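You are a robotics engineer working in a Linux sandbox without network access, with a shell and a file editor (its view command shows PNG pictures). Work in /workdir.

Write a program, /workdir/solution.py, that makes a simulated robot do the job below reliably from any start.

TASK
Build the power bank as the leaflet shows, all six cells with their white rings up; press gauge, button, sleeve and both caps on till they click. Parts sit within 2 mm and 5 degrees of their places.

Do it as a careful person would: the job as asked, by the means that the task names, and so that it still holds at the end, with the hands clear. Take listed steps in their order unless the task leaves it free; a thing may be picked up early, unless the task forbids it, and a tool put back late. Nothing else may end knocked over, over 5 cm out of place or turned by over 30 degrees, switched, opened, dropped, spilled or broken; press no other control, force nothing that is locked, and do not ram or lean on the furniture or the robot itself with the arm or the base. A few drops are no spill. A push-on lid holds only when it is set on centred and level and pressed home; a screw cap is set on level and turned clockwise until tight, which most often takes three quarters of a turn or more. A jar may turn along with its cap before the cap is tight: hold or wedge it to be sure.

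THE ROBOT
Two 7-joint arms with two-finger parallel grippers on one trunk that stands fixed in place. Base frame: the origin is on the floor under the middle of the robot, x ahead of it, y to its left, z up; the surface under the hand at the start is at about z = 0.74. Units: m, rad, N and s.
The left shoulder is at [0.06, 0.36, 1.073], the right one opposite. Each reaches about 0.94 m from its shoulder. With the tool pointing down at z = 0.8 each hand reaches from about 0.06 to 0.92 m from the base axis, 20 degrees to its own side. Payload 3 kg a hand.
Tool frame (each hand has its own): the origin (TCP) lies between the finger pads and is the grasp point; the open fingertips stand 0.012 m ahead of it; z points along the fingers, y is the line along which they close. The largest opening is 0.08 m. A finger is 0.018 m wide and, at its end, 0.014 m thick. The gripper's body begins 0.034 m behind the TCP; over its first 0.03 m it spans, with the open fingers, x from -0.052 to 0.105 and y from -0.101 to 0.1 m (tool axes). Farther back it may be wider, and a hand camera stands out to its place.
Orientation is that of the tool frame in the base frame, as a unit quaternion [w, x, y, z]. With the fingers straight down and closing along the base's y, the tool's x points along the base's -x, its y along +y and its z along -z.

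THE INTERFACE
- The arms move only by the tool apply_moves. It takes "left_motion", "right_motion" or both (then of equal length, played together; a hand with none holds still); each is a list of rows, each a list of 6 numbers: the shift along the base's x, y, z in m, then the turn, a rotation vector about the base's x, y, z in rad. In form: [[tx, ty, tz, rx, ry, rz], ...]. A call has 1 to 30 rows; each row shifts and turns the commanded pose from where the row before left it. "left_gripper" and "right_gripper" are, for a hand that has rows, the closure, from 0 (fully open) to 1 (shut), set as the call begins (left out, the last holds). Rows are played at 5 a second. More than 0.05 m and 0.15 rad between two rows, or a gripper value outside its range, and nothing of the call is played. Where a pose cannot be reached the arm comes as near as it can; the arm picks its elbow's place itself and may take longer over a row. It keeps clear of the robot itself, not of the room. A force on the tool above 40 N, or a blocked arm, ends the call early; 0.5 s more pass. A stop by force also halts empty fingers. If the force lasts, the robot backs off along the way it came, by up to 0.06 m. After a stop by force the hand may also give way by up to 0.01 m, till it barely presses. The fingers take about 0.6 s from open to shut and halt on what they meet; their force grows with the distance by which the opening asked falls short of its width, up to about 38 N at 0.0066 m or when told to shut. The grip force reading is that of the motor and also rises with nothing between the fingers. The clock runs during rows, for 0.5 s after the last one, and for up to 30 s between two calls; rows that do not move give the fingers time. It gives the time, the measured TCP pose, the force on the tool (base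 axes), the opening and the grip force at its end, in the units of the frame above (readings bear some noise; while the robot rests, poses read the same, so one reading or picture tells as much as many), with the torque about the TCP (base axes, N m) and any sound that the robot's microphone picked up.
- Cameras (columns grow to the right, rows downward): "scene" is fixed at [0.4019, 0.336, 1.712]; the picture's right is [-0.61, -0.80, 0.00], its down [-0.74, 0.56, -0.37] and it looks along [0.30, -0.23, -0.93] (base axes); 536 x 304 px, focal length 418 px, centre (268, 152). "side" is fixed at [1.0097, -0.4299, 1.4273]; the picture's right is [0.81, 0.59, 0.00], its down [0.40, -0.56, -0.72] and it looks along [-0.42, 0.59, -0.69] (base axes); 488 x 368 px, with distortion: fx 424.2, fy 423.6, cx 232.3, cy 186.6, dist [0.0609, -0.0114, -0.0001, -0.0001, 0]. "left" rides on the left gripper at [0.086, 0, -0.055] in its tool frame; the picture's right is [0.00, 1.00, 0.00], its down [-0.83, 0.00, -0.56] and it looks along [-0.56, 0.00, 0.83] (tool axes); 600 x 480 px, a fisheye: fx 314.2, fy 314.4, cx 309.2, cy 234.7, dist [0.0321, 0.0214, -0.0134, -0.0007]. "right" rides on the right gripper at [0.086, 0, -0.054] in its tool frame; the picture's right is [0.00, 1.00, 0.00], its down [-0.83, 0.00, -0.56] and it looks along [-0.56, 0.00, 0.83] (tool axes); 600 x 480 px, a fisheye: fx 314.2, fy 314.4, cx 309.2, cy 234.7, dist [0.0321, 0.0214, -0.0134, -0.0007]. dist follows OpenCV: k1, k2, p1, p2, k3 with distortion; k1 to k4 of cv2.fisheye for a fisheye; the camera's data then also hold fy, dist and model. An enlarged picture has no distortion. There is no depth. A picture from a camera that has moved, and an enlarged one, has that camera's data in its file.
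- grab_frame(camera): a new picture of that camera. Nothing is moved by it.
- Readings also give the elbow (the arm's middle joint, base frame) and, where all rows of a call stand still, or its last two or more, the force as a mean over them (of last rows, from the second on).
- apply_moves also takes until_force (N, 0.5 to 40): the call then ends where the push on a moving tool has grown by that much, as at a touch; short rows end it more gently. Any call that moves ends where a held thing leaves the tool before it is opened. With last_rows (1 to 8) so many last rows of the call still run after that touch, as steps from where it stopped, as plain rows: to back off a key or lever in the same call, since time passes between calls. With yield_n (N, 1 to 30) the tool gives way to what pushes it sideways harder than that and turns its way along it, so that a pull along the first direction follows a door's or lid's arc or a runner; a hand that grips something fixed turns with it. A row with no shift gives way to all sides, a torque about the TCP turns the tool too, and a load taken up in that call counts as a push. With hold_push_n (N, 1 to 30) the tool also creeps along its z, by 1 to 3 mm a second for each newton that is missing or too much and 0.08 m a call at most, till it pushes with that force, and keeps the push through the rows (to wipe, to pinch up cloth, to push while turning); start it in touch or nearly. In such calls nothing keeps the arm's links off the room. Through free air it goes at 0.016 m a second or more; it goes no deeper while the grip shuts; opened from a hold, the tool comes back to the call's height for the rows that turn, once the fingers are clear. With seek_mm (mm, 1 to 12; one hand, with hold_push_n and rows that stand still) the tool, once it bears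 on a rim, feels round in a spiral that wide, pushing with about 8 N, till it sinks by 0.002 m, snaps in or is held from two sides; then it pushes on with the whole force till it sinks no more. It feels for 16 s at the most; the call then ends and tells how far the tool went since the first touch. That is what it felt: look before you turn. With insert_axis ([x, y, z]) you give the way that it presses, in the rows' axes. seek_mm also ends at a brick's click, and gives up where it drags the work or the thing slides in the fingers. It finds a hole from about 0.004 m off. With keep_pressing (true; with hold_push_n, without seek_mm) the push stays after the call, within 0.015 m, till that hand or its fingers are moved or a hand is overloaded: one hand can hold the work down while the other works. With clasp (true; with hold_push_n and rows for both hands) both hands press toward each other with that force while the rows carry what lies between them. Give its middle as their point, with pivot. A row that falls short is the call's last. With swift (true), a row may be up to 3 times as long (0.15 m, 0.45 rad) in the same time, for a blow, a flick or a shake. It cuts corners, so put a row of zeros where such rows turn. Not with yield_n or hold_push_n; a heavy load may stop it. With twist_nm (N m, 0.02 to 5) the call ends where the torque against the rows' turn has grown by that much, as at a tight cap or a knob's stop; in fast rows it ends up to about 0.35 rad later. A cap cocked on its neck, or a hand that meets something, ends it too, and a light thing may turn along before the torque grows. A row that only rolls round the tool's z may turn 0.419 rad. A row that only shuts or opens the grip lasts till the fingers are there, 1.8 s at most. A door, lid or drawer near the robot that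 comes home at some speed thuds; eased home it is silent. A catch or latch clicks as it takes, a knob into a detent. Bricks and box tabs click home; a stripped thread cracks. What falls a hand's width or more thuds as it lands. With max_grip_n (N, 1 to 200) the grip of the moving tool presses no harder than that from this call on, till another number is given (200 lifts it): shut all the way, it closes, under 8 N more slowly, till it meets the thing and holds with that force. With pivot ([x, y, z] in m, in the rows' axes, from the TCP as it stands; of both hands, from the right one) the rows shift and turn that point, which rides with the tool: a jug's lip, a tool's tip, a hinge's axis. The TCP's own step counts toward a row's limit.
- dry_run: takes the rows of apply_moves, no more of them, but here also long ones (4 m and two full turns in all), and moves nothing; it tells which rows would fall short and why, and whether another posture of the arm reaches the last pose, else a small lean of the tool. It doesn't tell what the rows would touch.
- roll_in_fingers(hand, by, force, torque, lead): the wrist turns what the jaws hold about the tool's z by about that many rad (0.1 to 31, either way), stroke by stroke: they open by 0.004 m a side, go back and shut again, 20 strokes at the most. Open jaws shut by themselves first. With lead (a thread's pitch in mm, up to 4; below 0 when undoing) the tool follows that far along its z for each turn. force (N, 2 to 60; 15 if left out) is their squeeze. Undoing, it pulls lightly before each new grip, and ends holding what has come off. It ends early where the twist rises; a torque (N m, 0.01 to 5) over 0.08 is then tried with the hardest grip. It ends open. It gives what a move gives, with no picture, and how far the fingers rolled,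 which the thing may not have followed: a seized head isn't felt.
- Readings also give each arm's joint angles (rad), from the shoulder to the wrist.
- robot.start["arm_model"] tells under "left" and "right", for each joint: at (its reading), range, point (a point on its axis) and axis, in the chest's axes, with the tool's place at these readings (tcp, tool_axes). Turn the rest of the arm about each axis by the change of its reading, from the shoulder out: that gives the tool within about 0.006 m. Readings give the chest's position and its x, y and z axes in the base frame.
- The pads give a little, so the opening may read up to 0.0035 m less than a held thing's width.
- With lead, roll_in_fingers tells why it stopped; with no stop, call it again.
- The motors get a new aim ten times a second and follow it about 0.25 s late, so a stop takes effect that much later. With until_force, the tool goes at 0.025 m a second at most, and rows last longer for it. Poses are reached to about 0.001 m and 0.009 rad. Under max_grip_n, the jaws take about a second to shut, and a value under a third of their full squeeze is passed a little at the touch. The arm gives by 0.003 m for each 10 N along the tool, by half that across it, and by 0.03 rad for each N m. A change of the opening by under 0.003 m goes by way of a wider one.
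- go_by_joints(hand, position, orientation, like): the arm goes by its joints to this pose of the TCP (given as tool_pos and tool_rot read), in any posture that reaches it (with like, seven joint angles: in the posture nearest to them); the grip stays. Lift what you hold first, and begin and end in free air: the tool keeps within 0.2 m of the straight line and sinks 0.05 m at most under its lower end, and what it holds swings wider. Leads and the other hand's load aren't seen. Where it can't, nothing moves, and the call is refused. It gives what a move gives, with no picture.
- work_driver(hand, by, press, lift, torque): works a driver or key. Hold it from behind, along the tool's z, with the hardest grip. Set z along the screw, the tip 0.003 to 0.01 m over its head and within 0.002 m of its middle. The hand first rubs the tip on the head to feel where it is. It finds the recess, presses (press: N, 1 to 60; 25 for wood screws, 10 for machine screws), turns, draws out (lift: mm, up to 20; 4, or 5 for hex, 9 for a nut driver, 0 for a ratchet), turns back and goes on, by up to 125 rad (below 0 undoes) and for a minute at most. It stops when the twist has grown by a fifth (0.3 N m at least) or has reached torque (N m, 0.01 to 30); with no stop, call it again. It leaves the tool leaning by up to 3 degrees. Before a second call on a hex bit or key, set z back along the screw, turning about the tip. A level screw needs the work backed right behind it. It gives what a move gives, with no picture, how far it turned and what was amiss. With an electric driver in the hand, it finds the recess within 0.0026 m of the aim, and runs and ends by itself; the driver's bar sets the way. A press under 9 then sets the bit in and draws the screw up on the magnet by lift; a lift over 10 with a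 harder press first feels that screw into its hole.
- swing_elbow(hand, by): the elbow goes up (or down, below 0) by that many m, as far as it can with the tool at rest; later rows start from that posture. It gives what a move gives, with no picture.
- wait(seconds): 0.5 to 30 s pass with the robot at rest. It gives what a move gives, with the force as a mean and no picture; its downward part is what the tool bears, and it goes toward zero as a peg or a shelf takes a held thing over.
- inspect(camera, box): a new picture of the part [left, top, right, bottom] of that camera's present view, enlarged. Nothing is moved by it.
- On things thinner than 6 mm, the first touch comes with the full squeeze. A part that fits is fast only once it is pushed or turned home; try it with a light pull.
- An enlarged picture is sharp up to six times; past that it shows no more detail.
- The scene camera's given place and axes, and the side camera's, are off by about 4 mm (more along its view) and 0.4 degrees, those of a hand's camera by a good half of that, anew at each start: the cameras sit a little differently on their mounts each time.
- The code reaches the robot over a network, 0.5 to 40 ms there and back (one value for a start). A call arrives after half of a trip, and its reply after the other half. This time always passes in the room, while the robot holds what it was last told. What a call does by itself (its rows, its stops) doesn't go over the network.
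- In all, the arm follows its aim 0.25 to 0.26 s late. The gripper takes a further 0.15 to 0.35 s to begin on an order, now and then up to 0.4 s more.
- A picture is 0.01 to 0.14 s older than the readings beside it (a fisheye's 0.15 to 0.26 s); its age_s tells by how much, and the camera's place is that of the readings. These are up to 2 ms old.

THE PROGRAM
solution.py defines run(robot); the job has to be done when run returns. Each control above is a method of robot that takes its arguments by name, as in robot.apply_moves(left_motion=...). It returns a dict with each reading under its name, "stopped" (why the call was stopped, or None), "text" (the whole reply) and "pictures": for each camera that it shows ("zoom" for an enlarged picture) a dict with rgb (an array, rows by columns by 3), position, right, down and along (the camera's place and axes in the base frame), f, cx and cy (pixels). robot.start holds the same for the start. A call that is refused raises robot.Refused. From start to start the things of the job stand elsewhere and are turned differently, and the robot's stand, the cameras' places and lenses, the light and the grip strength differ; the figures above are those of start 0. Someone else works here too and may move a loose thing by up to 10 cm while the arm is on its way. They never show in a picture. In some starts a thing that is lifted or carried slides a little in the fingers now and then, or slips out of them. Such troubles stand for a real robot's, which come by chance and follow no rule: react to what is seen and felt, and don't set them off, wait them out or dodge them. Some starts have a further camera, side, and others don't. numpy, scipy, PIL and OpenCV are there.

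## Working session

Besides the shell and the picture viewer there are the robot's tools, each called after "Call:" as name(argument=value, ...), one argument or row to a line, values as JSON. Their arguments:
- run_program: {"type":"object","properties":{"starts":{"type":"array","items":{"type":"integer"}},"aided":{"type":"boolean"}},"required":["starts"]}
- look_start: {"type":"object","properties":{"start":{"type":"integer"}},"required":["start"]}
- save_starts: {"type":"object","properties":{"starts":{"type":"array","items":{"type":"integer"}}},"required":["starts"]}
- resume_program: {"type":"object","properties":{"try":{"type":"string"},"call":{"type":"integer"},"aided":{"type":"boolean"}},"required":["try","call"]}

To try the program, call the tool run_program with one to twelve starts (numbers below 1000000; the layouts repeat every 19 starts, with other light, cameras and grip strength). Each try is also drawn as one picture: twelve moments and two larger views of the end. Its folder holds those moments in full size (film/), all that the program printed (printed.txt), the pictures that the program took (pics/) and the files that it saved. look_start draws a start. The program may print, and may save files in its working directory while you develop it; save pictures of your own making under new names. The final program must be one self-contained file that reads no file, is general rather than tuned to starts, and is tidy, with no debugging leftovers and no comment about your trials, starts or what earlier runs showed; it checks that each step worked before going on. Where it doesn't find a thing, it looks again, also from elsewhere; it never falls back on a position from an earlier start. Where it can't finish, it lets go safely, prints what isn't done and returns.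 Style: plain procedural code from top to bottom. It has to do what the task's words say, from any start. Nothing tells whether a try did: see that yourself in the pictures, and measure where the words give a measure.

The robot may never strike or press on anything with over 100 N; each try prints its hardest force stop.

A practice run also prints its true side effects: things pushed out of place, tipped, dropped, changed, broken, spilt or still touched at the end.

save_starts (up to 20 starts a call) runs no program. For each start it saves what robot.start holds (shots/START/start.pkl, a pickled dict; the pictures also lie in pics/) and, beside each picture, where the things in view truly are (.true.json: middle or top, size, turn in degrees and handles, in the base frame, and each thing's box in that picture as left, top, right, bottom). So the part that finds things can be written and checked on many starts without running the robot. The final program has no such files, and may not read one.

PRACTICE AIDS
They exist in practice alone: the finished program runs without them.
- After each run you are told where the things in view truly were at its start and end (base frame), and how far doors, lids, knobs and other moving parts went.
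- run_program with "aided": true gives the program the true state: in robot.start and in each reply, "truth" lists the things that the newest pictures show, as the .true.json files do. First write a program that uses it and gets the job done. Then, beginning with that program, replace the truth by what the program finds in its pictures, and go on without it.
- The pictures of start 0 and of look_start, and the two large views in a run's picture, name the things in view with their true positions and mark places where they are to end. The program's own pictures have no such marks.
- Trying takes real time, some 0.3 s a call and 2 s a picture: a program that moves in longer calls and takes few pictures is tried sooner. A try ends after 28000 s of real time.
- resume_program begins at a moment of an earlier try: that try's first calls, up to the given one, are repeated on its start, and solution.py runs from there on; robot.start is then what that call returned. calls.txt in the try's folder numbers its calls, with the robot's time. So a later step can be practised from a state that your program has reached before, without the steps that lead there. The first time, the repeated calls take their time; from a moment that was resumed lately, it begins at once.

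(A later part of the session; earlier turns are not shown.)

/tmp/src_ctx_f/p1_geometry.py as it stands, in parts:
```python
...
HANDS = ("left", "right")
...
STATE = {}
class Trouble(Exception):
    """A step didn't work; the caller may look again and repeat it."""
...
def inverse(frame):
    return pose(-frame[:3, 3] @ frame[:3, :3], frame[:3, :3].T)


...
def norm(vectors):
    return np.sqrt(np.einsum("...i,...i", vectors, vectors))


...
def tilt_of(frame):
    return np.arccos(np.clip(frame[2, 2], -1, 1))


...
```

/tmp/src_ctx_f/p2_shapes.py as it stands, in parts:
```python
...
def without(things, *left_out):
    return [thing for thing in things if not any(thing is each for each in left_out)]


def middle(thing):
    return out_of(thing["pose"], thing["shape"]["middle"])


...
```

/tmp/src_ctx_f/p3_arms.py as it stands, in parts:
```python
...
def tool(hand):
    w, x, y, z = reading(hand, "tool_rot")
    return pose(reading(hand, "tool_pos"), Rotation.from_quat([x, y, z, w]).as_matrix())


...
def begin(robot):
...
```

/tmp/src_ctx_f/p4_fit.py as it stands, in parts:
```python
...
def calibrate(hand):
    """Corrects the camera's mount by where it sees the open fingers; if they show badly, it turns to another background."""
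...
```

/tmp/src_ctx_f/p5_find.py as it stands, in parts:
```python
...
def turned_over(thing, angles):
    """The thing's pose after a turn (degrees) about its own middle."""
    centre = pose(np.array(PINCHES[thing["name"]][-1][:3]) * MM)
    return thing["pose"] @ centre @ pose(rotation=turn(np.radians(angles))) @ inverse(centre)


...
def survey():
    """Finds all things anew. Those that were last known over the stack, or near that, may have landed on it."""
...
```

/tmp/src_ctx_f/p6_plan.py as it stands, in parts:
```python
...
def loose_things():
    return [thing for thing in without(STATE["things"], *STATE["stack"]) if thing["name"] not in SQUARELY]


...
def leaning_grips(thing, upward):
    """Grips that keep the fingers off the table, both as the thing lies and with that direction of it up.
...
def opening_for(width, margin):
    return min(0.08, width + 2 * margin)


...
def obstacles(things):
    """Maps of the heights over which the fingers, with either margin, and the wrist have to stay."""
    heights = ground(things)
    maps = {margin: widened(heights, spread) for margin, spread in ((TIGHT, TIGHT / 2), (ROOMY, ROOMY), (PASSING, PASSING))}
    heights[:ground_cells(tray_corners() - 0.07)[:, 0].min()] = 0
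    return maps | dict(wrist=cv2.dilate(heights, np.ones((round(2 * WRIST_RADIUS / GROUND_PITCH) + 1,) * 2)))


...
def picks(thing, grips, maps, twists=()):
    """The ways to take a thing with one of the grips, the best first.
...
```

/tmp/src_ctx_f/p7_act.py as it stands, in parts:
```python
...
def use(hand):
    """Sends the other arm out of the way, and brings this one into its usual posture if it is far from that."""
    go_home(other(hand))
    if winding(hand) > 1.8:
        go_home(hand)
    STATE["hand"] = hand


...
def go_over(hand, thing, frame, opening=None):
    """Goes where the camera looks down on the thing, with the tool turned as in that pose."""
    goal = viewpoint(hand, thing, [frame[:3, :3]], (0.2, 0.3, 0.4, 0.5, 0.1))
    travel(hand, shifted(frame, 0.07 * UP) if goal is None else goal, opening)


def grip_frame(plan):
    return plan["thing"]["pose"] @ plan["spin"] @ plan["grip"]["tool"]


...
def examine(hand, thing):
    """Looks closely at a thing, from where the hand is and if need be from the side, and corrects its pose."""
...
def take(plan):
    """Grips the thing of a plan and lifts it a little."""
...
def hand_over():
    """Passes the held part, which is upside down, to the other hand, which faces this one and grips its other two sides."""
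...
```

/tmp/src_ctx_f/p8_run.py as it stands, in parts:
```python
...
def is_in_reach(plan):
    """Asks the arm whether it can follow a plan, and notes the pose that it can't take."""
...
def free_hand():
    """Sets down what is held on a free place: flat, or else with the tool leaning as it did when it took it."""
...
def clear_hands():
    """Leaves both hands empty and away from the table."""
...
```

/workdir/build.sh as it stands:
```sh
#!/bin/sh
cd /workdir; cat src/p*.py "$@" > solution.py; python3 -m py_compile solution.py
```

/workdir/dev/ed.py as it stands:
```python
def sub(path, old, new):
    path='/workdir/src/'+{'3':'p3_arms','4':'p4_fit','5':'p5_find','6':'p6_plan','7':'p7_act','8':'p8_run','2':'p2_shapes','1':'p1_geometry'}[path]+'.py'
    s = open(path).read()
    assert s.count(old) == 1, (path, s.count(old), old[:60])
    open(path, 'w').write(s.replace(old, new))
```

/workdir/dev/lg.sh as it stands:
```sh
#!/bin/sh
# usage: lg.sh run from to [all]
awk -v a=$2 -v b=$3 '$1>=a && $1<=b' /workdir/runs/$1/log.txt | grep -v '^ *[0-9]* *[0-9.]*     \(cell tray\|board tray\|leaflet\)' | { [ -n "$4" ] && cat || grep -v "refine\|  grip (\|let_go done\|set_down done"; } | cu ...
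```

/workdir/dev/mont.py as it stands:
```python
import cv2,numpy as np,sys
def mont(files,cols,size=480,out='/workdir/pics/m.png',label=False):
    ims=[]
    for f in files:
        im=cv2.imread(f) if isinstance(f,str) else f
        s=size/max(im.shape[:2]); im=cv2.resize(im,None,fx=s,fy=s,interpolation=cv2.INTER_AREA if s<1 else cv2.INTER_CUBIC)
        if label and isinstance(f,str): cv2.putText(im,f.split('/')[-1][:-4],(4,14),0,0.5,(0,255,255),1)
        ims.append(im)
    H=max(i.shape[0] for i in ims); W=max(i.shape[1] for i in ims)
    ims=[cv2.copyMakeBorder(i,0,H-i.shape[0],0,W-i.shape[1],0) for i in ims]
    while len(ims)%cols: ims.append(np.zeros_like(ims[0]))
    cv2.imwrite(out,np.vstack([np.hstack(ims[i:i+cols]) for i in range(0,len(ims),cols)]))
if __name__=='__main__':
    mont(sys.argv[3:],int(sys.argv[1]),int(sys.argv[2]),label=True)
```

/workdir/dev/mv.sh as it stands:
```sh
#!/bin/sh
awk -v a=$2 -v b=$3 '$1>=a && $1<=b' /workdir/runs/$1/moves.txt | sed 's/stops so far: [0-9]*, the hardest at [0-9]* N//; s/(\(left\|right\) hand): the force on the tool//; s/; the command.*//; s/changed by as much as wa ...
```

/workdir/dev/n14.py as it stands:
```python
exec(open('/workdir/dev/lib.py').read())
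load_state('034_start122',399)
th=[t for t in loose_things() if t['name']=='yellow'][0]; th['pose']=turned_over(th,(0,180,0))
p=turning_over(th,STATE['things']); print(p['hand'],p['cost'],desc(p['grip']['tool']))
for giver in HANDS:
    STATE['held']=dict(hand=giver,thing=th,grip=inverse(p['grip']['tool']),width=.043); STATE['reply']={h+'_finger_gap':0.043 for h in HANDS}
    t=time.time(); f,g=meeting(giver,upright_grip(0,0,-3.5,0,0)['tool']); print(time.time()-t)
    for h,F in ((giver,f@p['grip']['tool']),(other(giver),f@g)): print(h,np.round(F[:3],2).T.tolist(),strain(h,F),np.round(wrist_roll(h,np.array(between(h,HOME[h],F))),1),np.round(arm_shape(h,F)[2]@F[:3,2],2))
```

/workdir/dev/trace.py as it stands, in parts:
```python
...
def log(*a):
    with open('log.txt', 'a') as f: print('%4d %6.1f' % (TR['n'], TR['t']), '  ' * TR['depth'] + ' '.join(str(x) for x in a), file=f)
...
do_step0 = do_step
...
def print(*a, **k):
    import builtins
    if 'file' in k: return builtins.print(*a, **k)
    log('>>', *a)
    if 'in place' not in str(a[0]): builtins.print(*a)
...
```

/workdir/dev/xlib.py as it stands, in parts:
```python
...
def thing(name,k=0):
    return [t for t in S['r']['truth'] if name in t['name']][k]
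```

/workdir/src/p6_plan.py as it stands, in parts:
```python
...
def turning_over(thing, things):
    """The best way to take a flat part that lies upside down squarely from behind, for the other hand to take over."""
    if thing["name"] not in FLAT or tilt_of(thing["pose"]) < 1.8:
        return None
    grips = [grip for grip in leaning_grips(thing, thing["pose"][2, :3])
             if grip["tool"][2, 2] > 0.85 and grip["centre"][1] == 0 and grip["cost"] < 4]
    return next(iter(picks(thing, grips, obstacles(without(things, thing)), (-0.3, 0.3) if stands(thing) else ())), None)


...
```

```bash
cd /workdir && python3 - <<'E'
exec(open('/workdir/dev/ed.py').read())
sub('6','''    grips = [grip for grip in leaning_grips(thing, thing["pose"][2, :3])
             if grip["tool"][2, 2] > 0.85 and grip["centre"][1] == 0 and grip["cost"] < 4]
''','''    grips = [grip for grip in leaning_grips(thing, thing["pose"][2, :3]) if grip["tool"][2, 2] > 0.85 and grip["centre"][1] == 0]
''')
E
./build.sh dev/hooks.py dev/trace.py dev/opt.py dev/exp_flip.py; python3 dev/n14.py; cat dev/opt.py; tail -30 dev/trace.py
```

```text
left 3.9486305899195773 (-9.00 -0.00 -11.01) yaw 180.00 tilt 0.00
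0.16816091537475586
left [[-1.0, 0.0, 0.0], [-0.0, -0.0, -1.0], [-0.0, -1.0, 0.0], [0.71, 0.05, 0.91]] 0.0 [ 0.5  0.4  0.4  0.3  0.2  0.2  0.1  0.  -0.  -0.1 -0.1 -0.1 -0.1] 0.11
right [[-1.0, 0.0, 0.0], [0.0, 0.0, 1.0], [0.0, 1.0, -0.0], [0.72, 0.03, 0.91]] 0.0 [ 0.5  0.5  0.4  0.4  0.3  0.3  0.2  0.1  0.1  0.  -0.  -0.  -0.1 -0.1 -0. ] 0.2
0.16744565963745117
right [[-1.0, -0.0, -0.0], [-0.0, -0.0, 1.0], [-0.0, 1.0, 0.0], [0.71, 0.03, 0.91]] 0.0 [ 0.5  0.5  0.4  0.4  0.3  0.3  0.2  0.1  0.1  0.  -0.  -0.  -0.1 -0.1 -0.1] 0.2
left [[-1.0, 0.0, 0.0], [0.0, 0.0, -1.0], [0.0, -1.0, -0.0], [0.72, 0.05, 0.91]] 0.0 [ 0.5  0.4  0.4  0.3  0.3  0.2  0.1  0.1  0.  -0.  -0.1 -0.1 -0.1 -0.1] 0.11
TR['lim']=99; KEEP=False; TR['real']=9000
do_step0 = do_step
def do_step(step):
    if step.get('no', 0) >= TR['lim'] or time.time() - TR['t0'] > TR['real']: raise KeyboardInterrupt
    for t in STATE['things']:
        for v in t.get('views', []): light(v)
    S = {k: v for k, v in STATE.items() if k not in ('robot', 'reply', 'tried', 'lens')}
    shapes = [(t, t.pop('shape')) for t in {id(t): t for t in STATE['things'] + STATE['stack']}.values()]
    try: pickle.dump((S, step['no']), open('state%d.pkl' % TR['n'], 'wb'))
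    finally:
        for t, s in shapes: t['shape'] = s
    log('==== STEP', step['no'], step['name'], 'real %.0f' % (time.time() - TR['t0']))
    return do_step0(step)
steps0 = leaflet_steps
def leaflet_steps():
    steps = steps0()
    for i, s in enumerate(steps): s['no'] = i
    return steps
def print(*a, **k):
    import builtins
    if 'file' in k: return builtins.print(*a, **k)
    log('>>', *a)
    if 'in place' not in str(a[0]): builtins.print(*a)
run0 = run
def run(robot):
    os.makedirs('v', exist_ok=True); robot = Spy(robot)
    try: run0(robot)
    except KeyboardInterrupt: print('limit')
    except Exception:
        log(traceback.format_exc()); raise
    finally: log('END real %.0f' % (time.time() - TR['t0']))
```

Call:
run_program(
  starts=[114,122,123,118],
  aided=true,
)

```text
start 114: the program crashed; ended at 122 s after 80 calls; force stops 0; side effects: none; picture: runs/035_start114/film.png
truly, at the start (base frame, m): case foot middle [0.766, 0.156, 0.745], turned -105.0 degrees; green contact board middle [0.785, 0.255, 0.755], turned -90.0 degrees; grey cell spacer middle [0.662, 0.203, 0.75], turned 123.0 degrees; red cell spacer middle [0.839, 0.408, 0.753], turned -96.0 degrees; round cell middle [0.836, 0.164, 0.772], turned 121.0 degrees; round cell middle [0.804, 0.336, 0.777], turned 125.0 degrees; round cell middle [0.867, 0.334, 0.769], turned 69.0 degrees; round cell middle [0.678, 0.477, 0.772], turned -52.0 degrees; round cell middle [0.618, 0.431, 0.777], turned 89.0 degrees; round cell middle [0.636, 0.134, 0.772], turned -62.0 degrees; yellow contact board middle [0.625, 0.052, 0.755], turned -90.0 degrees; blue power board middle [0.587, -0.125, 0.751], turned 158.0 degrees; charge gauge middle [0.742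, -0.187, 0.745], turned -71.0 degrees; orange button middle [0.687, -0.184, 0.745], turned 44.0 degrees; case sleeve middle [0.816, 0.068, 0.784], turned 4.0 degrees; top cap middle [0.832, -0.111, 0.748], turned 77.0 degrees
truly, at the end (base frame, m): case foot middle [0.766, 0.156, 0.745], turned -105.0 degrees; green contact board middle [0.785, 0.255, 0.755], turned -90.0 degrees; grey cell spacer middle [0.662, 0.203, 0.75], turned 123.0 degrees; red cell spacer middle [0.839, 0.408, 0.753], turned -96.0 degrees; round cell middle [0.836, 0.164, 0.772], turned 121.0 degrees; round cell middle [0.804, 0.336, 0.777], turned 125.0 degrees; round cell middle [0.867, 0.334, 0.769], turned 69.0 degrees; round cell middle [0.678, 0.477, 0.772], turned -52.0 degrees; round cell middle [0.618, 0.431, 0.777], turned 89.0 degrees; round cell middle [0.636, 0.134, 0.772], turned -62.0 degrees; yellow contact board middle [0.718, 0.006, 0.746], turned 178.0 degrees; blue power board middle [0.587, -0.125, 0.751], turned 158.0 degrees; charge gauge middle [0.742, -0.187, 0.745], turned -71.0 degrees; orange button middle [0.687, -0.184, 0.745], turned 44.0 degrees; case sleeve middle [0.816, 0.068, 0.784], turned 4.0 degrees; top cap middle [0.832, -0.111, 0.748], turned 77.0 degrees
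the yellow is not between the fingers
Traceback (most recent call last):
  File "solution.py", line 2531, in run0
    try: free_hand()
         ~~~~~~~~~^^
  File "solution.py", line 2410, in w
    r = g(*a, **k); return r
  File "solution.py", line 2277, in free_hand
    move(hand, [[shifted(tool(hand), 0.015 * UP)]], 5 * MM)
    ~~~~^^^^^^^^^^^^^^^^^^^^^^^^^^^^^^^^^^^^^^^^^^^^^^^^^^^
  File "solution.py", line 464, in move
    stopped = play(hand, rows + [STILL], opening, **options)
  File "solution.py", line 444, in play
    stopped = send(hand, rows[first:first + 30], opening if first == 0 else None, **options)
  File "solution.py", line 437, in send
    raise Trouble(f"the {held['thing']['name']} is not between the fingers")
<run_path>.Trouble: the yellow is not between the fingers

During handling of the above exception, another exception occurred:

Traceback (most recent call last):
  File "solution.py", line 2489, in run
    try: run0(robot)
         ~~~~^^^^^^^
  File "solution.py", line 2533, in run0
    print(e); hand = h['hand']; lower(hand, 0.03, 3, 2 * MM); let_go(hand, ROOMY)
                                                              ~~~~~~^^^^^^^^^^^^^
  File "solution.py", line 2410, in w
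    r = g(*a, **k); return r
  File "solution.py", line 1861, in let_go
    send(hand, [STILL] * 5, opening=opening_for(held["width"], margin))
                                                ~~~~^^^^^^^^^
TypeError: 'NoneType' object is not subscriptable

start 122: the program ran to its end; ended at 293 s after 212 calls; force stops 0; side effects: none; picture: runs/035_start122/film.png
truly, at the start (base frame, m): case foot middle [0.806, 0.15, 0.745], turned 109.0 degrees; green contact board middle [0.785, 0.255, 0.755], turned -90.0 degrees; grey cell spacer middle [0.737, 0.323, 0.751], turned -85.0 degrees; red cell spacer middle [0.79, 0.519, 0.748], turned 9.0 degrees; round cell middle [0.669, 0.435, 0.777], turned 19.0 degrees; round cell middle [0.721, 0.228, 0.777], turned 61.0 degrees; round cell middle [0.787, 0.399, 0.777], turned -69.0 degrees; round cell middle [0.696, 0.189, 0.772], turned -97.0 degrees; round cell middle [0.627, 0.51, 0.772], turned 19.0 degrees; round cell middle [0.574, 0.14, 0.772], turned -155.0 degrees; yellow contact board middle [0.622, 0.04, 0.755], turned -88.0 degrees; blue power board middle [0.64, 0.143, 0.746], turned -167.0 degrees; charge gauge middle [0.594, -0.213, 0.745], turned -62.0 degrees; orange button middle [0.584, 0.181, 0.745], turned 123.0 degrees; case sleeve middle [0.751, -0.214, 0.78], turned 75.0 degrees; top cap middle [0.701, -0.086, 0.749], turned -35.0 degrees
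truly, at the end (base frame, m): case foot middle [0.806, 0.15, 0.745], turned 109.0 degrees; green contact board middle [0.785, 0.255, 0.755], turned -90.0 degrees; grey cell spacer middle [0.737, 0.323, 0.751], turned -85.0 degrees; red cell spacer middle [0.79, 0.519, 0.748], turned 9.0 degrees; round cell middle [0.669, 0.435, 0.777], turned 19.0 degrees; round cell middle [0.721, 0.228, 0.777], turned 61.0 degrees; round cell middle [0.787, 0.399, 0.777], turned -69.0 degrees; round cell middle [0.696, 0.189, 0.772], turned -97.0 degrees; round cell middle [0.627, 0.51, 0.772], turned 19.0 degrees; round cell middle [0.574, 0.14, 0.772], turned -155.0 degrees; yellow contact board middle [0.613, -0.098, 0.746], turned -120.0 degrees; blue power board middle [0.64, 0.143, 0.746], turned -167.0 degrees; charge gauge middle [0.594, -0.213, 0.745], turned -62.0 degrees; orange button middle [0.584, 0.181, 0.745], turned 123.0 degrees; case sleeve middle [0.751, -0.214, 0.78], turned 75.0 degrees; top cap middle [0.701, -0.087, 0.749], turned -35.0 degrees
lean ok 0
lean ok 14
lean ok 29
lean ok 44
lean 59 no plan
lean ok 29
lean ok 44

start 123: the program ran to its end; ended at 91 s after 67 calls; force stops 0; side effects: none; picture: runs/035_start123/film.png
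truly, at the start (base frame, m): case foot middle [0.78, 0.176, 0.745], turned -103.0 degrees; green contact board middle [0.79, 0.27, 0.755], turned -92.0 degrees; grey cell spacer middle [0.773, 0.327, 0.751], turned 86.0 degrees; red cell spacer middle [0.853, 0.431, 0.753], turned -152.0 degrees; round cell middle [0.673, 0.182, 0.772], turned 94.0 degrees; round cell middle [0.552, 0.349, 0.772], turned -22.0 degrees; round cell middle [0.779, 0.424, 0.777], turned 79.0 degrees; round cell middle [0.675, 0.134, 0.772], turned -129.0 degrees; round cell middle [0.713, 0.5, 0.772], turned 6.0 degrees; round cell middle [0.601, 0.186, 0.772], turned 75.0 degrees; yellow contact board middle [0.635, 0.045, 0.755], turned -90.0 degrees; blue power board middle [0.577, -0.163, 0.749], turned 50.0 degrees; charge gauge middle [0.884, -0.116, 0.745], turned 49.0 degrees; orange button middle [0.699, 0.001, 0.75], turned -45.0 degrees; case sleeve middle [0.734, -0.089, 0.785], turned -134.0 degrees; top cap middle [0.754, 0.069, 0.749], turned -2.0 degrees
truly, at the end (base frame, m): case foot middle [0.78, 0.176, 0.745], turned -103.0 degrees; green contact board middle [0.79, 0.27, 0.755], turned -92.0 degrees; grey cell spacer middle [0.773, 0.327, 0.751], turned 86.0 degrees; red cell spacer middle [0.853, 0.431, 0.753], turned -152.0 degrees; round cell middle [0.673, 0.182, 0.772], turned 94.0 degrees; round cell middle [0.552, 0.349, 0.772], turned -22.0 degrees; round cell middle [0.779, 0.424, 0.777], turned 79.0 degrees; round cell middle [0.675, 0.134, 0.772], turned -129.0 degrees; round cell middle [0.713, 0.5, 0.772], turned 6.0 degrees; round cell middle [0.601, 0.186, 0.772], turned 75.0 degrees; yellow contact board middle [0.635, 0.045, 0.755],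 turned -90.0 degrees; blue power board middle [0.577, -0.163, 0.749], turned 50.0 degrees; charge gauge middle [0.884, -0.116, 0.745], turned 49.0 degrees; orange button middle [0.699, 0.001, 0.75], turned -45.0 degrees; case sleeve middle [0.734, -0.089, 0.785], turned -134.0 degrees; top cap middle [0.73, -0.032, 0.771], turned -78.0 degrees
EXP trouble the top cap is not between the fingers

start 118: the program ran to its end; ended at 45 s after 44 calls; force stops 0; side effects: none; picture: runs/035_start118/film.png
truly, at the start (base frame, m): case foot middle [0.809, 0.166, 0.745], turned -89.0 degrees; green contact board middle [0.785, 0.255, 0.755], turned -90.0 degrees; grey cell spacer middle [0.786, 0.513, 0.746], turned 72.0 degrees; red cell spacer middle [0.709, 0.428, 0.753], turned -120.0 degrees; round cell middle [0.583, 0.507, 0.772], turned 124.0 degrees; round cell middle [0.648, 0.151, 0.772], turned 68.0 degrees; round cell middle [0.723, 0.307, 0.777], turned -12.0 degrees; round cell middle [0.587, 0.291, 0.777], turned -167.0 degrees; round cell middle [0.819, 0.41, 0.777], turned -74.0 degrees; round cell middle [0.934, 0.398, 0.772], turned -137.0 degrees; yellow contact board middle [0.651, 0.067, 0.755], turned -92.0 degrees; blue power board middle [0.632, -0.116, 0.76], turned 11.0 degrees; charge gauge middle [0.78, 0.016, 0.75], turned -111.0 degrees; orange button middle [0.83, -0.087, 0.75], turned -22.0 degrees; case sleeve middle [0.716, -0.194, 0.78], turned 180.0 degrees; top cap middle [0.595, -0.107, 0.747], turned -133.0 degrees
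truly, at the end (base frame, m): case foot middle [0.809, 0.166, 0.745], turned -89.0 degrees; green contact board middle [0.785, 0.255, 0.755], turned -90.0 degrees; grey cell spacer middle [0.786, 0.513, 0.746], turned 72.0 degrees; red cell spacer middle [0.709, 0.428, 0.753], turned -120.0 degrees; round cell middle [0.583, 0.507, 0.772], turned 124.0 degrees; round cell middle [0.648, 0.151, 0.772], turned 68.0 degrees; round cell middle [0.723, 0.307, 0.777], turned -12.0 degrees; round cell middle [0.587, 0.291, 0.777], turned -167.0 degrees; round cell middle [0.819, 0.41, 0.777], turned -74.0 degrees; round cell middle [0.934, 0.398, 0.772], turned -137.0 degrees; yellow contact board middle [0.651, 0.067, 0.755], turned -92.0 degrees; blue power board middle [0.632, -0.116, 0.76], turned 11.0 degrees; charge gauge middle [0.78, 0.016, 0.75], turned -111.0 degrees; orange button middle [0.83, -0.087, 0.75], turned -22.0 degrees; case sleeve middle [0.716, -0.194, 0.78], turned 180.0 degrees; top cap middle [0.595, -0.107, 0.747], turned -133.0 degrees
EXP trouble no plan
```

```bash
cd /workdir; W=170 dev/lg.sh 035_start114 45 80 all | tail -70; echo; W=170 dev/lg.sh 035_start123 45 80 all | tail -50
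```

```text
  47   47.0 SURVEY 12s 20
  47   47.0     sleeve (812.08 65.79 745.72) yaw 3.54 tilt 6.27 0.90
  47   47.0     cell (804.32 336.67 745.02) yaw 36.28 tilt 0.01 1.06
  47   47.0     cell (636.15 134.77 742.04) yaw 8.33 tilt 0.59 1.04
  47   47.0     cell (678.07 477.69 740.00) yaw -14.73 tilt 0.00 0.93
  47   47.0     cell (836.77 165.03 740.00) yaw 6.07 tilt 0.00 0.88
  47   47.0     cell (618.07 431.78 744.98) yaw -8.21 tilt 0.00 0.88
  47   47.0     cell (842.47 333.42 748.30) yaw 95.24 tilt 46.00 0.73
  47   47.0     red (839.05 408.92 745.01) yaw 84.66 tilt 0.00 0.90
  47   47.0     blue (587.97 -125.25 748.02) yaw 157.58 tilt 0.58 0.76
  47   47.0     yellow (624.70 52.52 756.87) yaw 90.17 tilt 0.59 1.28
  47   47.0     green (785.12 255.61 754.03) yaw 89.97 tilt 0.00 0.94
  47   47.0     button (687.78 -184.65 742.86) yaw -8.44 tilt 11.31 0.93
  47   47.0     grey (662.24 204.80 744.95) yaw 122.72 tilt 6.68 0.49
  47   47.0     foot (765.37 156.90 740.00) yaw 75.18 tilt 0.00 0.45
  47   47.0     top cap (830.99 -111.50 746.85) yaw 76.97 tilt 7.22 0.37
  47   47.0     gauge (741.53 -186.74 743.79) yaw 109.25 tilt 0.92 0.64
  47   47.0     dust cap (759.43 6.76 745.01) yaw 77.31 tilt 0.00 0.28
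  47   47.0 EXP yellow
  47   47.0 PLAN x : yellow right stage cost 5.4 from (624.70 52.52 756.87) yaw 90.17 tilt 0.59 to (693.74 -99.75 745.30) yaw 180.00 tilt 0.59 w 64 m 0.006 tool (624.63 6
  51   64.8   refine yellow [51] NEAR s=0.99 n=389 (623.52 52.36 754.52) yaw 90.01 tilt 0.26
  51   64.8   refine yellow [51] LEVEL s=0.98 n=385 (623.51 52.45 754.02) yaw 89.97 tilt 0.01
  51   64.8 EXAMINE yellow (623.51 52.45 754.02) yaw 89.97 tilt 0.01 err [-1.5  0.5 -0.4] yaw -0.0 T0 flat  0.1s
  51   64.8 PLAN x : yellow right stage cost 4.6 from (623.51 52.45 754.02) yaw 89.97 tilt 0.01 to (662.25 -84.75 745.00) yaw -15.00 tilt 0.01 w 64 m 0.006 tool (623.51 6
  55   67.1   refine yellow [51, 55] NEAR s=0.92 n=778 (623.63 52.38 754.39) yaw 89.93 tilt 0.16
  55   67.1   refine yellow [51, 55] LEVEL s=0.80 n=770 (623.59 52.51 754.07) yaw 89.97 tilt 0.02
  55   67.1   refine yellow [55] STEADY s=0.93 n=386 (623.80 52.52 754.23) yaw 89.89 tilt 0.11
  64   78.8     refine yellow [64]  s=0.74 n=361 (623.31 52.44 767.17) yaw 89.95 tilt 0.09
  64   78.8     refine yellow [64] SLID s=0.73 n=361 (623.31 52.44 767.17) yaw 89.95 tilt 0.09
  64   78.8   grip (9.33 -0.06 10.57) yaw -0.34 tilt 0.35
  64   78.8 TAKE yellow (623.31 52.44 767.17) yaw 89.95 tilt 0.09 err [-0.7  0.4  0.8] yaw -0.1 T0 flat  0.2s
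  68   87.5     refine yellow [68]  s=0.07 n=100 (719.71 39.89 893.09) yaw -179.06 tilt 89.34
  68   87.5     refine yellow [68] SLID s=0.91 n=99 (718.95 43.17 891.91) yaw 178.63 tilt 90.07
  68   87.5   grip (10.30 0.11 11.38) yaw 18.63 tilt 177.39
  71   95.0   refine yellow [71]  s=0.37 n=384 (719.31 42.99 890.55) yaw 178.02 tilt 89.87
  78  115.6   unwind done 
  78  115.6 hand_over done 
  79  117.7   ## heard: thud
  79  117.7   TROUBLE in free_hand the yellow is not between the fingers
  79  117.7 free_hand done 
  79  117.7 >> the yellow is not between the fingers
  80  121.6 let_go done 
  80  121.6 Traceback (most recent call last):
  80  121.6 END real 99

  48   59.5   refine top cap [48] NEAR s=0.78 n=264 (753.45 68.57 744.96) yaw -1.44 tilt 0.31
  48   59.5   refine top cap [48] LEVEL s=0.80 n=262 (753.45 68.57 745.02) yaw -1.43 tilt 0.00
  50   63.1   refine top cap [48, 50] LOOSE s=0.52 n=530 (753.52 69.71 745.91) yaw -1.30 tilt 0.58
  50   63.1   refine top cap [48, 50] LEVEL s=0.43 n=529 (754.09 69.47 745.03) yaw -1.50 tilt 0.00
  50   63.1   choose top cap (753.53 69.66 745.87) yaw -1.30 tilt 0.58
  50   63.1 EXAMINE top cap (753.53 69.66 745.87) yaw -1.30 tilt 0.58 err [-0.4  0.6  0.9] yaw 0.7 T0   0.2s
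  50   63.1 PLAN x : top cap left stage cost 2.8 from (753.53 69.66 745.87) yaw -1.30 tilt 0.58 to (771.72 17.27 745.42) yaw 15.00 tilt 0.58 w 52 m 0.006 tool (753.73 73.
  54   67.1   refine top cap [48, 50, 54] NEAR s=0.49 n=801 (753.70 69.58 745.34) yaw -1.57 tilt 0.48
  54   67.1   refine top cap [48, 50, 54] LEVEL s=0.44 n=802 (753.54 69.42 745.03) yaw -1.38 tilt 0.02
  54   67.1   refine top cap [54] STEADY s=0.79 n=272 (753.58 69.12 744.89) yaw -1.51 tilt 0.12
  62   76.7     refine top cap [62]  s=0.62 n=245 (753.02 69.10 757.06) yaw -1.47 tilt 0.04
  62   76.7     refine top cap [62] SLID s=0.63 n=245 (753.02 69.10 757.05) yaw -1.47 tilt 0.05
  62   76.7   grip (-3.88 -0.07 16.04) yaw -89.84 tilt 0.30
  62   76.7 TAKE top cap (753.02 69.10 757.06) yaw -1.47 tilt 0.04 err [-1.   0.1  0.1] yaw 0.5 T0 flat  0.2s
  64   83.4   TROUBLE in hand_over the top cap is not between the fingers
  64   83.4 hand_over done 
  64   83.4 >> EXP trouble the top cap is not between the fingers
  67   90.9   unwind done 
  67   90.9 clear_hands done 
  67   90.9 END real 79
```

View /workdir/runs/035_start114/film.png

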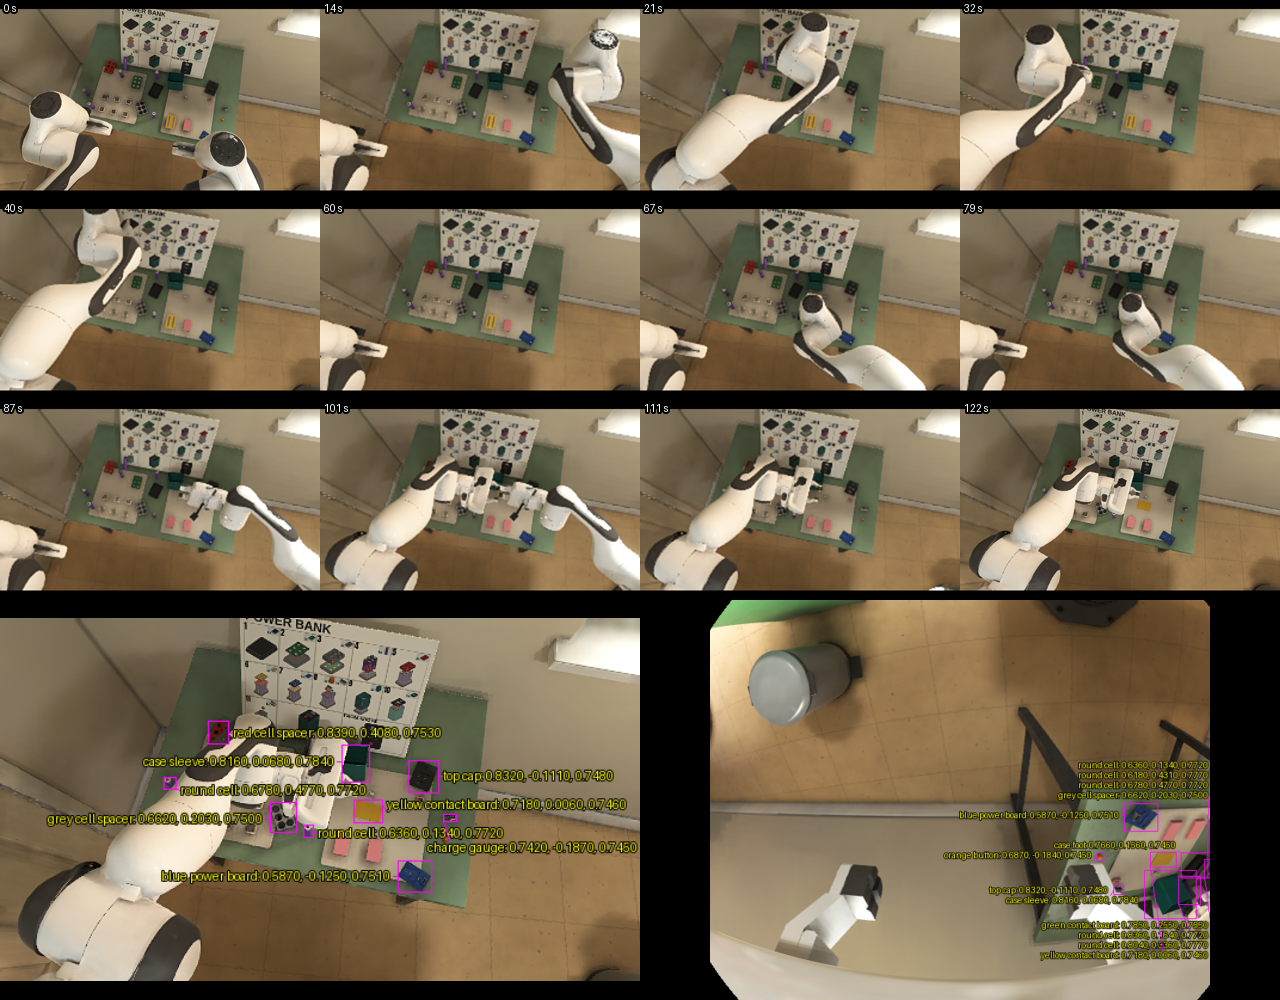

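```bash
cd /workdir && W=200 dev/mv.sh 035_start114 60 80; W=200 dev/mv.sh 035_start123 58 67; ls runs/035_start114/v | tail -5; python3 dev/mont.py 3 500 runs/035_start114/v/0068* runs/035_start114/v/0071*
```

```text
  60   72.5 r settle<take 2 (624.00 61.70 767.80) yaw 89.60 tilt 0.23 F [ 0.4 -0.8  0.1] gap 75.9/0 q0.4 
  61   74.6 r lower<take 8 (623.80 61.70 764.60) yaw 89.60 tilt 0.23 F [0.1 0.5 0.7] gap 75.9/0 q0.4 
  62   77.3 r close_on<take 8 (623.80 61.70 764.60) yaw 89.60 tilt 0.23 F [ 0.6 -0.2  0.3] gap 63.1/19 q0.4 
  63   78.8 r move<take 5 (624.20 62.00 777.10) yaw 89.60 tilt 0.23 F [-0.4 -1.6  0.2] gap 63.1/20 q0.4 
  65   80.2 r move<travel<hand_over 3 (623.80 61.90 781.50) yaw 89.60 tilt 0.23 F [ 0.8  0.5 -0.2] gap 63.1/19 q0.4 
  66   86.8 r move<travel<hand_over 30 (729.00 31.60 890.30) yaw 0.16 tilt 90.41 F [-0.4  0.   0.6] gap 63.1/19 q1.2 
  67   87.5 r move<travel<hand_over 1 (729.00 31.50 890.30) yaw 0.16 tilt 90.41 F [-0.4 -0.2  0. ] gap 63.1/19 q1.2 
  69   94.1 l move<travel<hand_over 30 (720.90 102.40 891.50) yaw 88.74 tilt 90.13 F [ 0.  -0.4  0.1] gap 55.1/0 q1.6 
  70   95.0 l move<travel<hand_over 2 (720.90 102.50 891.50) yaw 88.74 tilt 90.13 F [-0.3  0.   0. ] gap 55.1/0 q1.6 
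  72   98.3 l move<hand_over 14 (720.60 51.50 890.40) yaw 88.40 tilt 89.73 F [-0.7  0.5 -0.8] gap 55.1/0 q1.7 
  73  101.0 l close_on<hand_over 8 (720.20 51.40 890.60) yaw 88.40 tilt 89.73 F [-1.2  1.   0.1] gap 42.3/19 q1.7 
  74  103.0 r draw_back<hand_over 5 (728.90 31.40 890.40) yaw 0.16 tilt 90.41 F [ 0.   0.8 -0.2] gap 80.1/0 q1.2 
  75  104.9 r move<draw_back<hand_over 7 (729.90 -37.90 888.10) yaw 0.16 tilt 90.41 F [-0.5 -0.2 -0.3] gap 80.1/0 q1.2 
  76  111.4 r move<travel<go_home<use 30 (398.50 -449.80 916.60) yaw -0.11 tilt 0.36 F [ 0.6 -0.1 -0.1] gap 80.1/0 q1.2 
  77  113.1 r move<travel<go_home<use 6 (399.00 -449.70 1020.10) yaw -0.11 tilt 0.36 F [ 0.6 -0.9  0.3] gap 80.1/0 q1.1 
  78  115.6 r unwind<go_home<use<hand_over 0 (400.10 -449.90 1020.40) yaw -0.23 tilt 0.16 F [ 0.7 -0.3  0.4] gap 80.1/0 q0.2 
  79  117.7 l move<free_hand 6 (720.70 51.60 905.70) yaw 88.40 tilt 89.73 F [0.8 0.1 0.6] gap 3.3/0 q1.7 heard: thud | stopped in row 6 (left hand): the held thing left the tool
  80  121.6 l lower 17 (720.50 51.40 875.40) yaw 88.40 tilt 89.73 F [ 0.1 -1.1 -0.3] gap 0.0/18 q1.7 
  58   71.9 l settle<take 2 (754.10 73.90 761.70) yaw -91.78 tilt 0.11 F [ 0.7 -0.2 -0.7] gap 63.9/0 q0.3 
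  59   72.8 l settle<take 2 (753.90 72.60 761.10) yaw -91.30 tilt 0.11 F [-0.8 -0.3 -1.5] gap 63.9/0 q0.3 
  60   75.1 l close_on<take 5 (753.90 72.70 760.90) yaw -91.30 tilt 0.26 F [ 1.3 -0.3 -0.1] gap 51.3/41 q0.3 
  61   76.7 l move<take 5 (753.80 73.10 773.40) yaw -91.30 tilt 0.26 F [ 0.2 -0.4 -0.4] gap 51.3/40 q0.3 
  63   78.1 l move<travel<hand_over 3 (753.60 73.10 774.50) yaw -91.30 tilt 0.26 F [ 0.3  0.2 -0.1] gap 51.3/40 q0.3 
  64   83.4 l move<travel<hand_over 30 (727.30 55.50 888.10) yaw -9.69 tilt 60.50 F [-0.3  0.4  1. ] gap 0.0/20 q0.8 stopped in row 24 (left hand): the held thing left the tool
  65   84.9 l move<travel<go_home<clear_hands 5 (727.20 54.60 941.00) yaw -9.56 tilt 60.50 F [-0.5 -0.7  0.5] gap 0.0/20 q0.8 
  66   89.1 l move<travel<go_home<clear_hands 18 (398.00 451.40 1018.90) yaw 0.23 tilt 0.26 F [ 0.   0.9 -0.8] gap 0.0/20 q0.7 
  67   90.9 l unwind<go_home<clear_hands 0 (400.20 450.30 1020.20) yaw 0.00 tilt 0.16 F [-0.2 -0.9 -0.7] gap 0.0/20 q0.2 
0005_examine_yellow.jpg
0006_examine_yellow.jpg
0051_examine_yellow.jpg
0055_take_yellow.jpg
0064_take_yellow.jpg[ WARN:0@0.008] global loadsave.cpp:275 findDecoder imread_('runs/035_start114/v/0068*'): can't open/read file: check file path/integrity
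Traceback (most recent call last):
  File "/workdir/dev/mont.py", line 14, in <module>
    mont(sys.argv[3:],int(sys.argv[1]),int(sys.argv[2]),label=True)
    ~~~~^^^^^^^^^^^^^^^^^^^^^^^^^^^^^^^^^^^^^^^^^^^^^^^^^^^^^^^^^^^
  File "/workdir/dev/mont.py", line 6, in mont
    s=size/max(im.shape[:2]); im=cv2.resize(im,None,fx=s,fy=s,interpolation=cv2.INTER_AREA if s<1 else cv2.INTER_CUBIC)
               ^^^^^^^^
AttributeError: 'NoneType' object has no attribute 'shape'
```

View /workdir/pics/m.png

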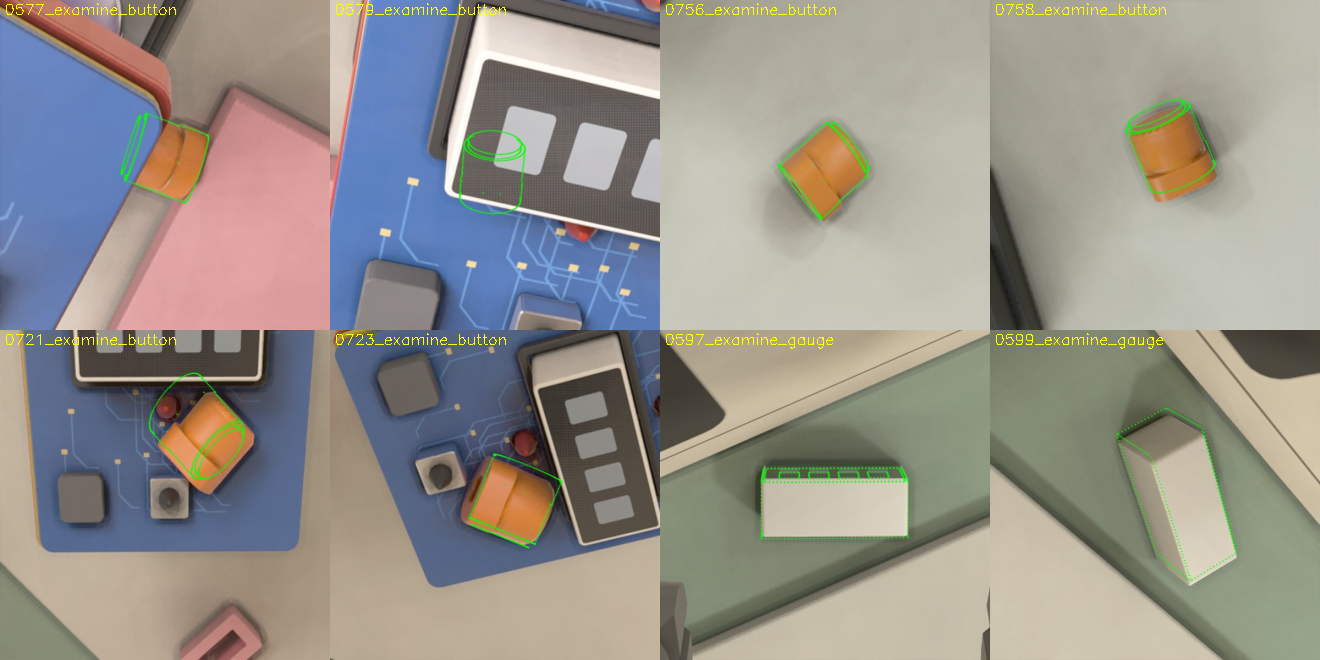

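```bash
cd /workdir && cat > dev/exp_flip.py <<'E'


def the(name): return [t for t in loose_things() if t['name'] == name][0]
def ready(fn):
    for _ in range(8):
        plan = fn()
        if not plan: raise Trouble('no plan')
        hand, thing = plan['hand'], plan['thing']; use(hand)
        if not is_in_reach(plan): continue
        if not any(v['hand'] == hand for v in thing.get('views', [])):
            go_over(hand, thing, grip_frame(plan), opening_for(plan['grip']['width'], plan['margin'])); examine(hand, thing); continue
        return plan
def square(name):
    th = the(name)
    G = [g for g in leaning_grips(th, th['pose'][2, :3]) if g['tool'][2, 2] < -0.85 and g['centre'][1] == 0]
    return next(iter(picks(th, G, obstacles(without(STATE['things'], th)))), None)
class Done(Exception): pass
next_transfer1 = next_transfer
def next_transfer(step, targets):
    if 'views' in targets[0] and tilt_of(targets[0]['pose']) < 0.3: raise Done
    return next_transfer1(step, targets)
def run0(robot):
    begin(robot)
    for hand in HANDS: calibrate(hand)
    survey()
    for name in EXP[int(np.argmin([norm(middle(the('sleeve'))[:2] - p) for p in EXPK]))]:
        log('EXP', name)
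        try:
            plan = ready(lambda: square(name)); take(plan); h = STATE['held']; th = h['thing']
            th['pose'] = turned_over(th, (0, 180, 0)); h['grip'] = inverse(tool(h['hand'])) @ th['pose']
            cg = globals()['check_grip']; globals()['check_grip'] = lambda *a: None
            try: hand_over(); free_hand()
            finally: globals()['check_grip'] = cg
        except Trouble as e:
            print('inject', name, e)
        clear_hands(); STATE['unsure'] = True
        for k in range(4):
            try:
                if STATE['unsure']: survey()
                do_step0({'name': name, 'next': {'name': 'none'}})
            except Done: print(name, 'upright'); break
            except (Trouble, STATE['robot'].Refused) as e: print('recover', name, e); clear_hands()
    clear_hands()
EXP = [['yellow', 'green'], ['grey', 'blue'], ['top cap', 'green'], ['red', 'top cap']]
EXPK = np.array([(0.816, 0.068), (0.751, -0.214), (0.734, -0.089), (0.716, -0.194)])
E
./build.sh dev/hooks.py dev/trace.py dev/opt.py dev/exp_flip.py; cat dev/trace.py | head -120
```

```text
import sys, os, traceback
TR = dict(n=0, truth=[], views=[], depth=0, quiet=0, pics=0, t=0.0, t0=time.time(), lim=99, real=3300)
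def log(*a):
    with open('log.txt', 'a') as f: print('%4d %6.1f' % (TR['n'], TR['t']), '  ' * TR['depth'] + ' '.join(str(x) for x in a), file=f)
def caller():
    f = sys._getframe(2); names = []
    while f and len(names) < 4:
        n = f.f_code.co_name
        if n not in ('f', 'w', 'send', 'play', '<listcomp>', 'run', 'run0', 'build', '<module>', 'do_step') and f.f_globals is globals(): names.append(n)
        f = f.f_back
    return '<'.join(names)
class Spy:
    def __init__(s, r): s.r = r; s.start = r.start; s.Refused = r.Refused
    def __getattr__(s, n):
        def f(**k):
            try: r = getattr(s.r, n)(**k)
            except s.Refused as e:
                log('REFUSED', n, str(e)[:200]); raise
            TR['n'] += 1; TR['t'] = r.get('time', TR['t'])
            if r.get('truth'): TR['truth'] = r['truth']
            if n == 'dry_run':
                if 'fall short' in r['text']: log('DRY', r['text'].split('\n')[0][:260])
            elif n != 'inspect':
                h = k.get('hand') or ('left' if 'left_motion' in k else 'right'); w, x, y, z = r[h + '_tool_rot']
                T = pose(r[h + '_tool_pos'], Rotation.from_quat([x, y, z, w]).as_matrix()) @ pose(rotation=DOWN)
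                extra = [l for l in r['text'].split('\n') if not l.startswith(('stops so far', 'left_', 'right_', 'time', 'chest', 'truth', 'left joints', 'right joints')) and l.strip()]
                with open('moves.txt', 'a') as o:
                    print('%4d %6.1f' % (TR['n'], TR['t']), h[0], caller(), len(k.get(h + '_motion', [])), desc(T), 'F', np.array(r[h + '_contact_force']), 'gap %.1f/%.0f' % (r[h + '_finger_gap'] * 1e3, r[h + '_finger_force']), 'q%.1f' % np.abs(np.array(r[h + '_joint angles'])[[0, 2, 4]]).max(), ' | '.join(extra)[:160], file=o)
                if n == 'apply_moves':
                    with open('aims.txt', 'a') as o: print(TR['n'], int(h == 'left'), len(k[h + '_motion']), int('until_force' in k), int(bool(r['stopped'])), *np.round(np.r_[STATE['aim'][h][:3, 3], np.sum(k[h + '_motion'], 0)[:3], r[h + '_tool_pos']] * 1e3, 2), *np.round(r[h + '_contact_force'], 1), file=o)
                for l in extra:
                    if 'heard' in l: log('##', l)
            return r
        return f
def near_truth(th):
    c = [w for w in true_things(TR['truth']) if w['name'] == th['name']]
    if not c: return ''
    w = min(c, key=lambda w: norm(middle(w) - middle(th)))
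    return 'err %s yaw %.1f T%d' % (np.round((middle(th) - middle(w)) * 1e3, 1), np.degrees(wrapped(2 * (yaw_of(th['pose']) - yaw_of(w['pose']))) / 2), w['tilt'])
def dump_views(tag, things):
    for v in TR['views']:
        TR['pics'] += 1; name = 'v/%04d_%s' % (v['call'], tag.replace(' ', ''))
        cv2.imwrite(name + '.jpg', draw(v, v.get('drawn', things), ()) if 'img' not in v else v['img'], [cv2.IMWRITE_JPEG_QUALITY, 85])
        if KEEP: pickle.dump(dict(view={k: x for k, x in v.items() if k in ('rgb', 'f', 'centre', 'hand', 'gap', 'tool')}, mount=STATE['mount'], given=STATE['given_mount'], white=STATE['white'], poses=[(t['name'], t['pose']) for t in STATE['things']], before=v['before'], truth=v['truth']), open(name + '.pkl', 'wb'))
    TR['views'] = []
KEEP = True
def wrap(name, after=None, quiet=False):
    g = globals()[name]
    def w(*a, **k):
        TR['quiet'] += quiet; TR['depth'] += 1; c0 = time.process_time(); r = None
        try:
            r = g(*a, **k); return r
        except Trouble as e:
            log('TROUBLE in', name, e); raise
        finally:
            TR['quiet'] -= quiet; TR['depth'] -= 1
            try:
                if after: after(r, time.process_time() - c0, *a, **k)
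            except Exception: log(traceback.format_exc())
    globals()[name] = w
def a_shoot(r, dt, *a):
    if r is None: return
    r['call'] = TR['n']
    if not TR['quiet'] or TR.get('survey'):
        r['before'] = [(t['name'], t['pose']) for t in STATE['things']]; r['truth'] = TR['truth']; (TR['survey'] if TR['quiet'] else TR['views']).append(r)
def a_refine(r, dt, group, views, radii, others=(), slack=LOOSE, *a, **k):
    if TR['quiet'] or r is None: return
    nm = [n for n in ('LOOSE', 'NEAR', 'LEVEL', 'STEADY', 'ASKEW', 'IN_GRIP', 'SLID') if n in globals() and globals()[n] is slack]
    log('refine', '+'.join(t['name'] for t in group)[:30], [v.get('call') for v in views], nm[0] if nm else '', 's=%.2f n=%.0f' % (r, group[0].get('marks', 0)), desc(group[0]['pose']))
    if group[0]['name'] != 'fingers':
        for v in views:
            v.setdefault('last', {}).update({t['name'] + (str(np.round(t['pose'][:2, 3] * 50)) if t['name'] == 'cell' else ''): dict(t) for t in group})
def a_plan(r, dt, step, targets):
    if not r: log('NO PLAN', step['name'], '%.1fs' % dt)
    elif 'grip' not in r: log('PLAN', step['name'], [k for k in r])
    else: log('PLAN', step['name'], ':', r['thing']['name'], r['hand'], 'seat' if 'seat' in r else 'stage' if 'goal' in r else 'flip', 'cost %.1f' % r['cost'], 'from', desc(r['thing']['pose']), 'to', desc(r.get('goal', np.eye(4))), 'w %.0f' % (r['grip']['width'] * 1e3), 'm', r['margin'], 'tool', desc(grip_frame(r) @ pose(rotation=DOWN)), '%.1fs' % dt)
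def flush(tag, things):
    for v in TR['views']: v['drawn'] = things
    dump_views(tag, things)
def a_thing(tag):
    def f(r, dt, *a):
        th = ([x['thing'] for x in a if isinstance(x, dict) and 'thing' in x] + [x for x in a if isinstance(x, dict) and 'shape' in x])[0]
        log(tag.upper(), th['name'], desc(th['pose']), near_truth(th), 'flat' if th.get('flat') else '', '' if r is None or tag == 'aim' else r, '%.1fs' % dt)
        for v in TR['views']: v['drawn'] = list(v.get('last', {}).values())
        dump_views(tag + '_' + th['name'], [])
    return f
def a_grip(r, dt, *a, **k):
    h = STATE['held']
    if h: log('grip', desc(h['grip'] @ pose(rotation=DOWN)))
def a_survey(r, dt):
    log('SURVEY %.0fs' % dt, len(STATE['things']))
    for t in STATE['things']: log('   ', t['name'], desc(t['pose']), '%.2f' % t.get('score', 0))
    pickle.dump(dict(V=[{k: x for k, x in v.items() if k in ('rgb', 'f', 'centre', 'hand', 'gap', 'tool')} for v in TR['survey'][1:]], mount=STATE['mount'], given=STATE['given_mount'], truth=[t for v in TR['survey'][1:] for t in v['truth']], stack=[(t['name'], t['pose']) for t in STATE['stack']]), open('survey%d.pkl' % TR['n'], 'wb')) if KEEP and STATE['surveys'] > 1 else 0
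    TR['survey'] = [0]
TR['survey'] = [0]
wrap('shoot', a_shoot); wrap('refine', a_refine); wrap('next_transfer', a_plan, True); wrap('survey', a_survey, True); wrap('check_grip', a_grip)
wrap('choose_pose', lambda r, dt, th, *a: log('choose', th['name'], desc(th['pose'])) if not TR['quiet'] else 0, True)
for _n in ('examine', 'take', 'aim', 'sits_right', 'secure', 'check_stack'): wrap(_n, a_thing(_n))
for _n in ('feel_in', 'press_home', 'square_up', 'let_go', 'set_down', 'clear_hands', 'unwind', 'examine_anyhow', 'free_hand', 'grip_sleeve', 'level_top_cap', 'hand_over'):
    wrap(_n, lambda r, dt, *a, _n=_n: log(_n, 'done', r if r is not None else ''))
def light(x):
    if isinstance(x, dict):
        for k in ('pyramid', 'flat', 'last', 'drawn'):
            if 'rgb' in x: x.pop(k, 0)
    return x
do_step0 = do_step
def do_step(step):
    if step.get('no', 0) >= TR['lim'] or time.time() - TR['t0'] > TR['real']: raise KeyboardInterrupt
    for t in STATE['things']:
        for v in t.get('views', []): light(v)
    S = {k: v for k, v in STATE.items() if k not in ('robot', 'reply', 'tried', 'lens')}
    shapes = [(t, t.pop('shape')) for t in {id(t): t for t in STATE['things'] + STATE['stack']}.values()]
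    try: pickle.dump((S, step['no']), open('state%d.pkl' % TR['n'], 'wb'))
    finally:
        for t, s in shapes: t['shape'] = s
    log('==== STEP', step['no'], step['name'], 'real %.0f' % (time.time() - TR['t0']))
    return do_step0(step)
steps0 = leaflet_steps
```

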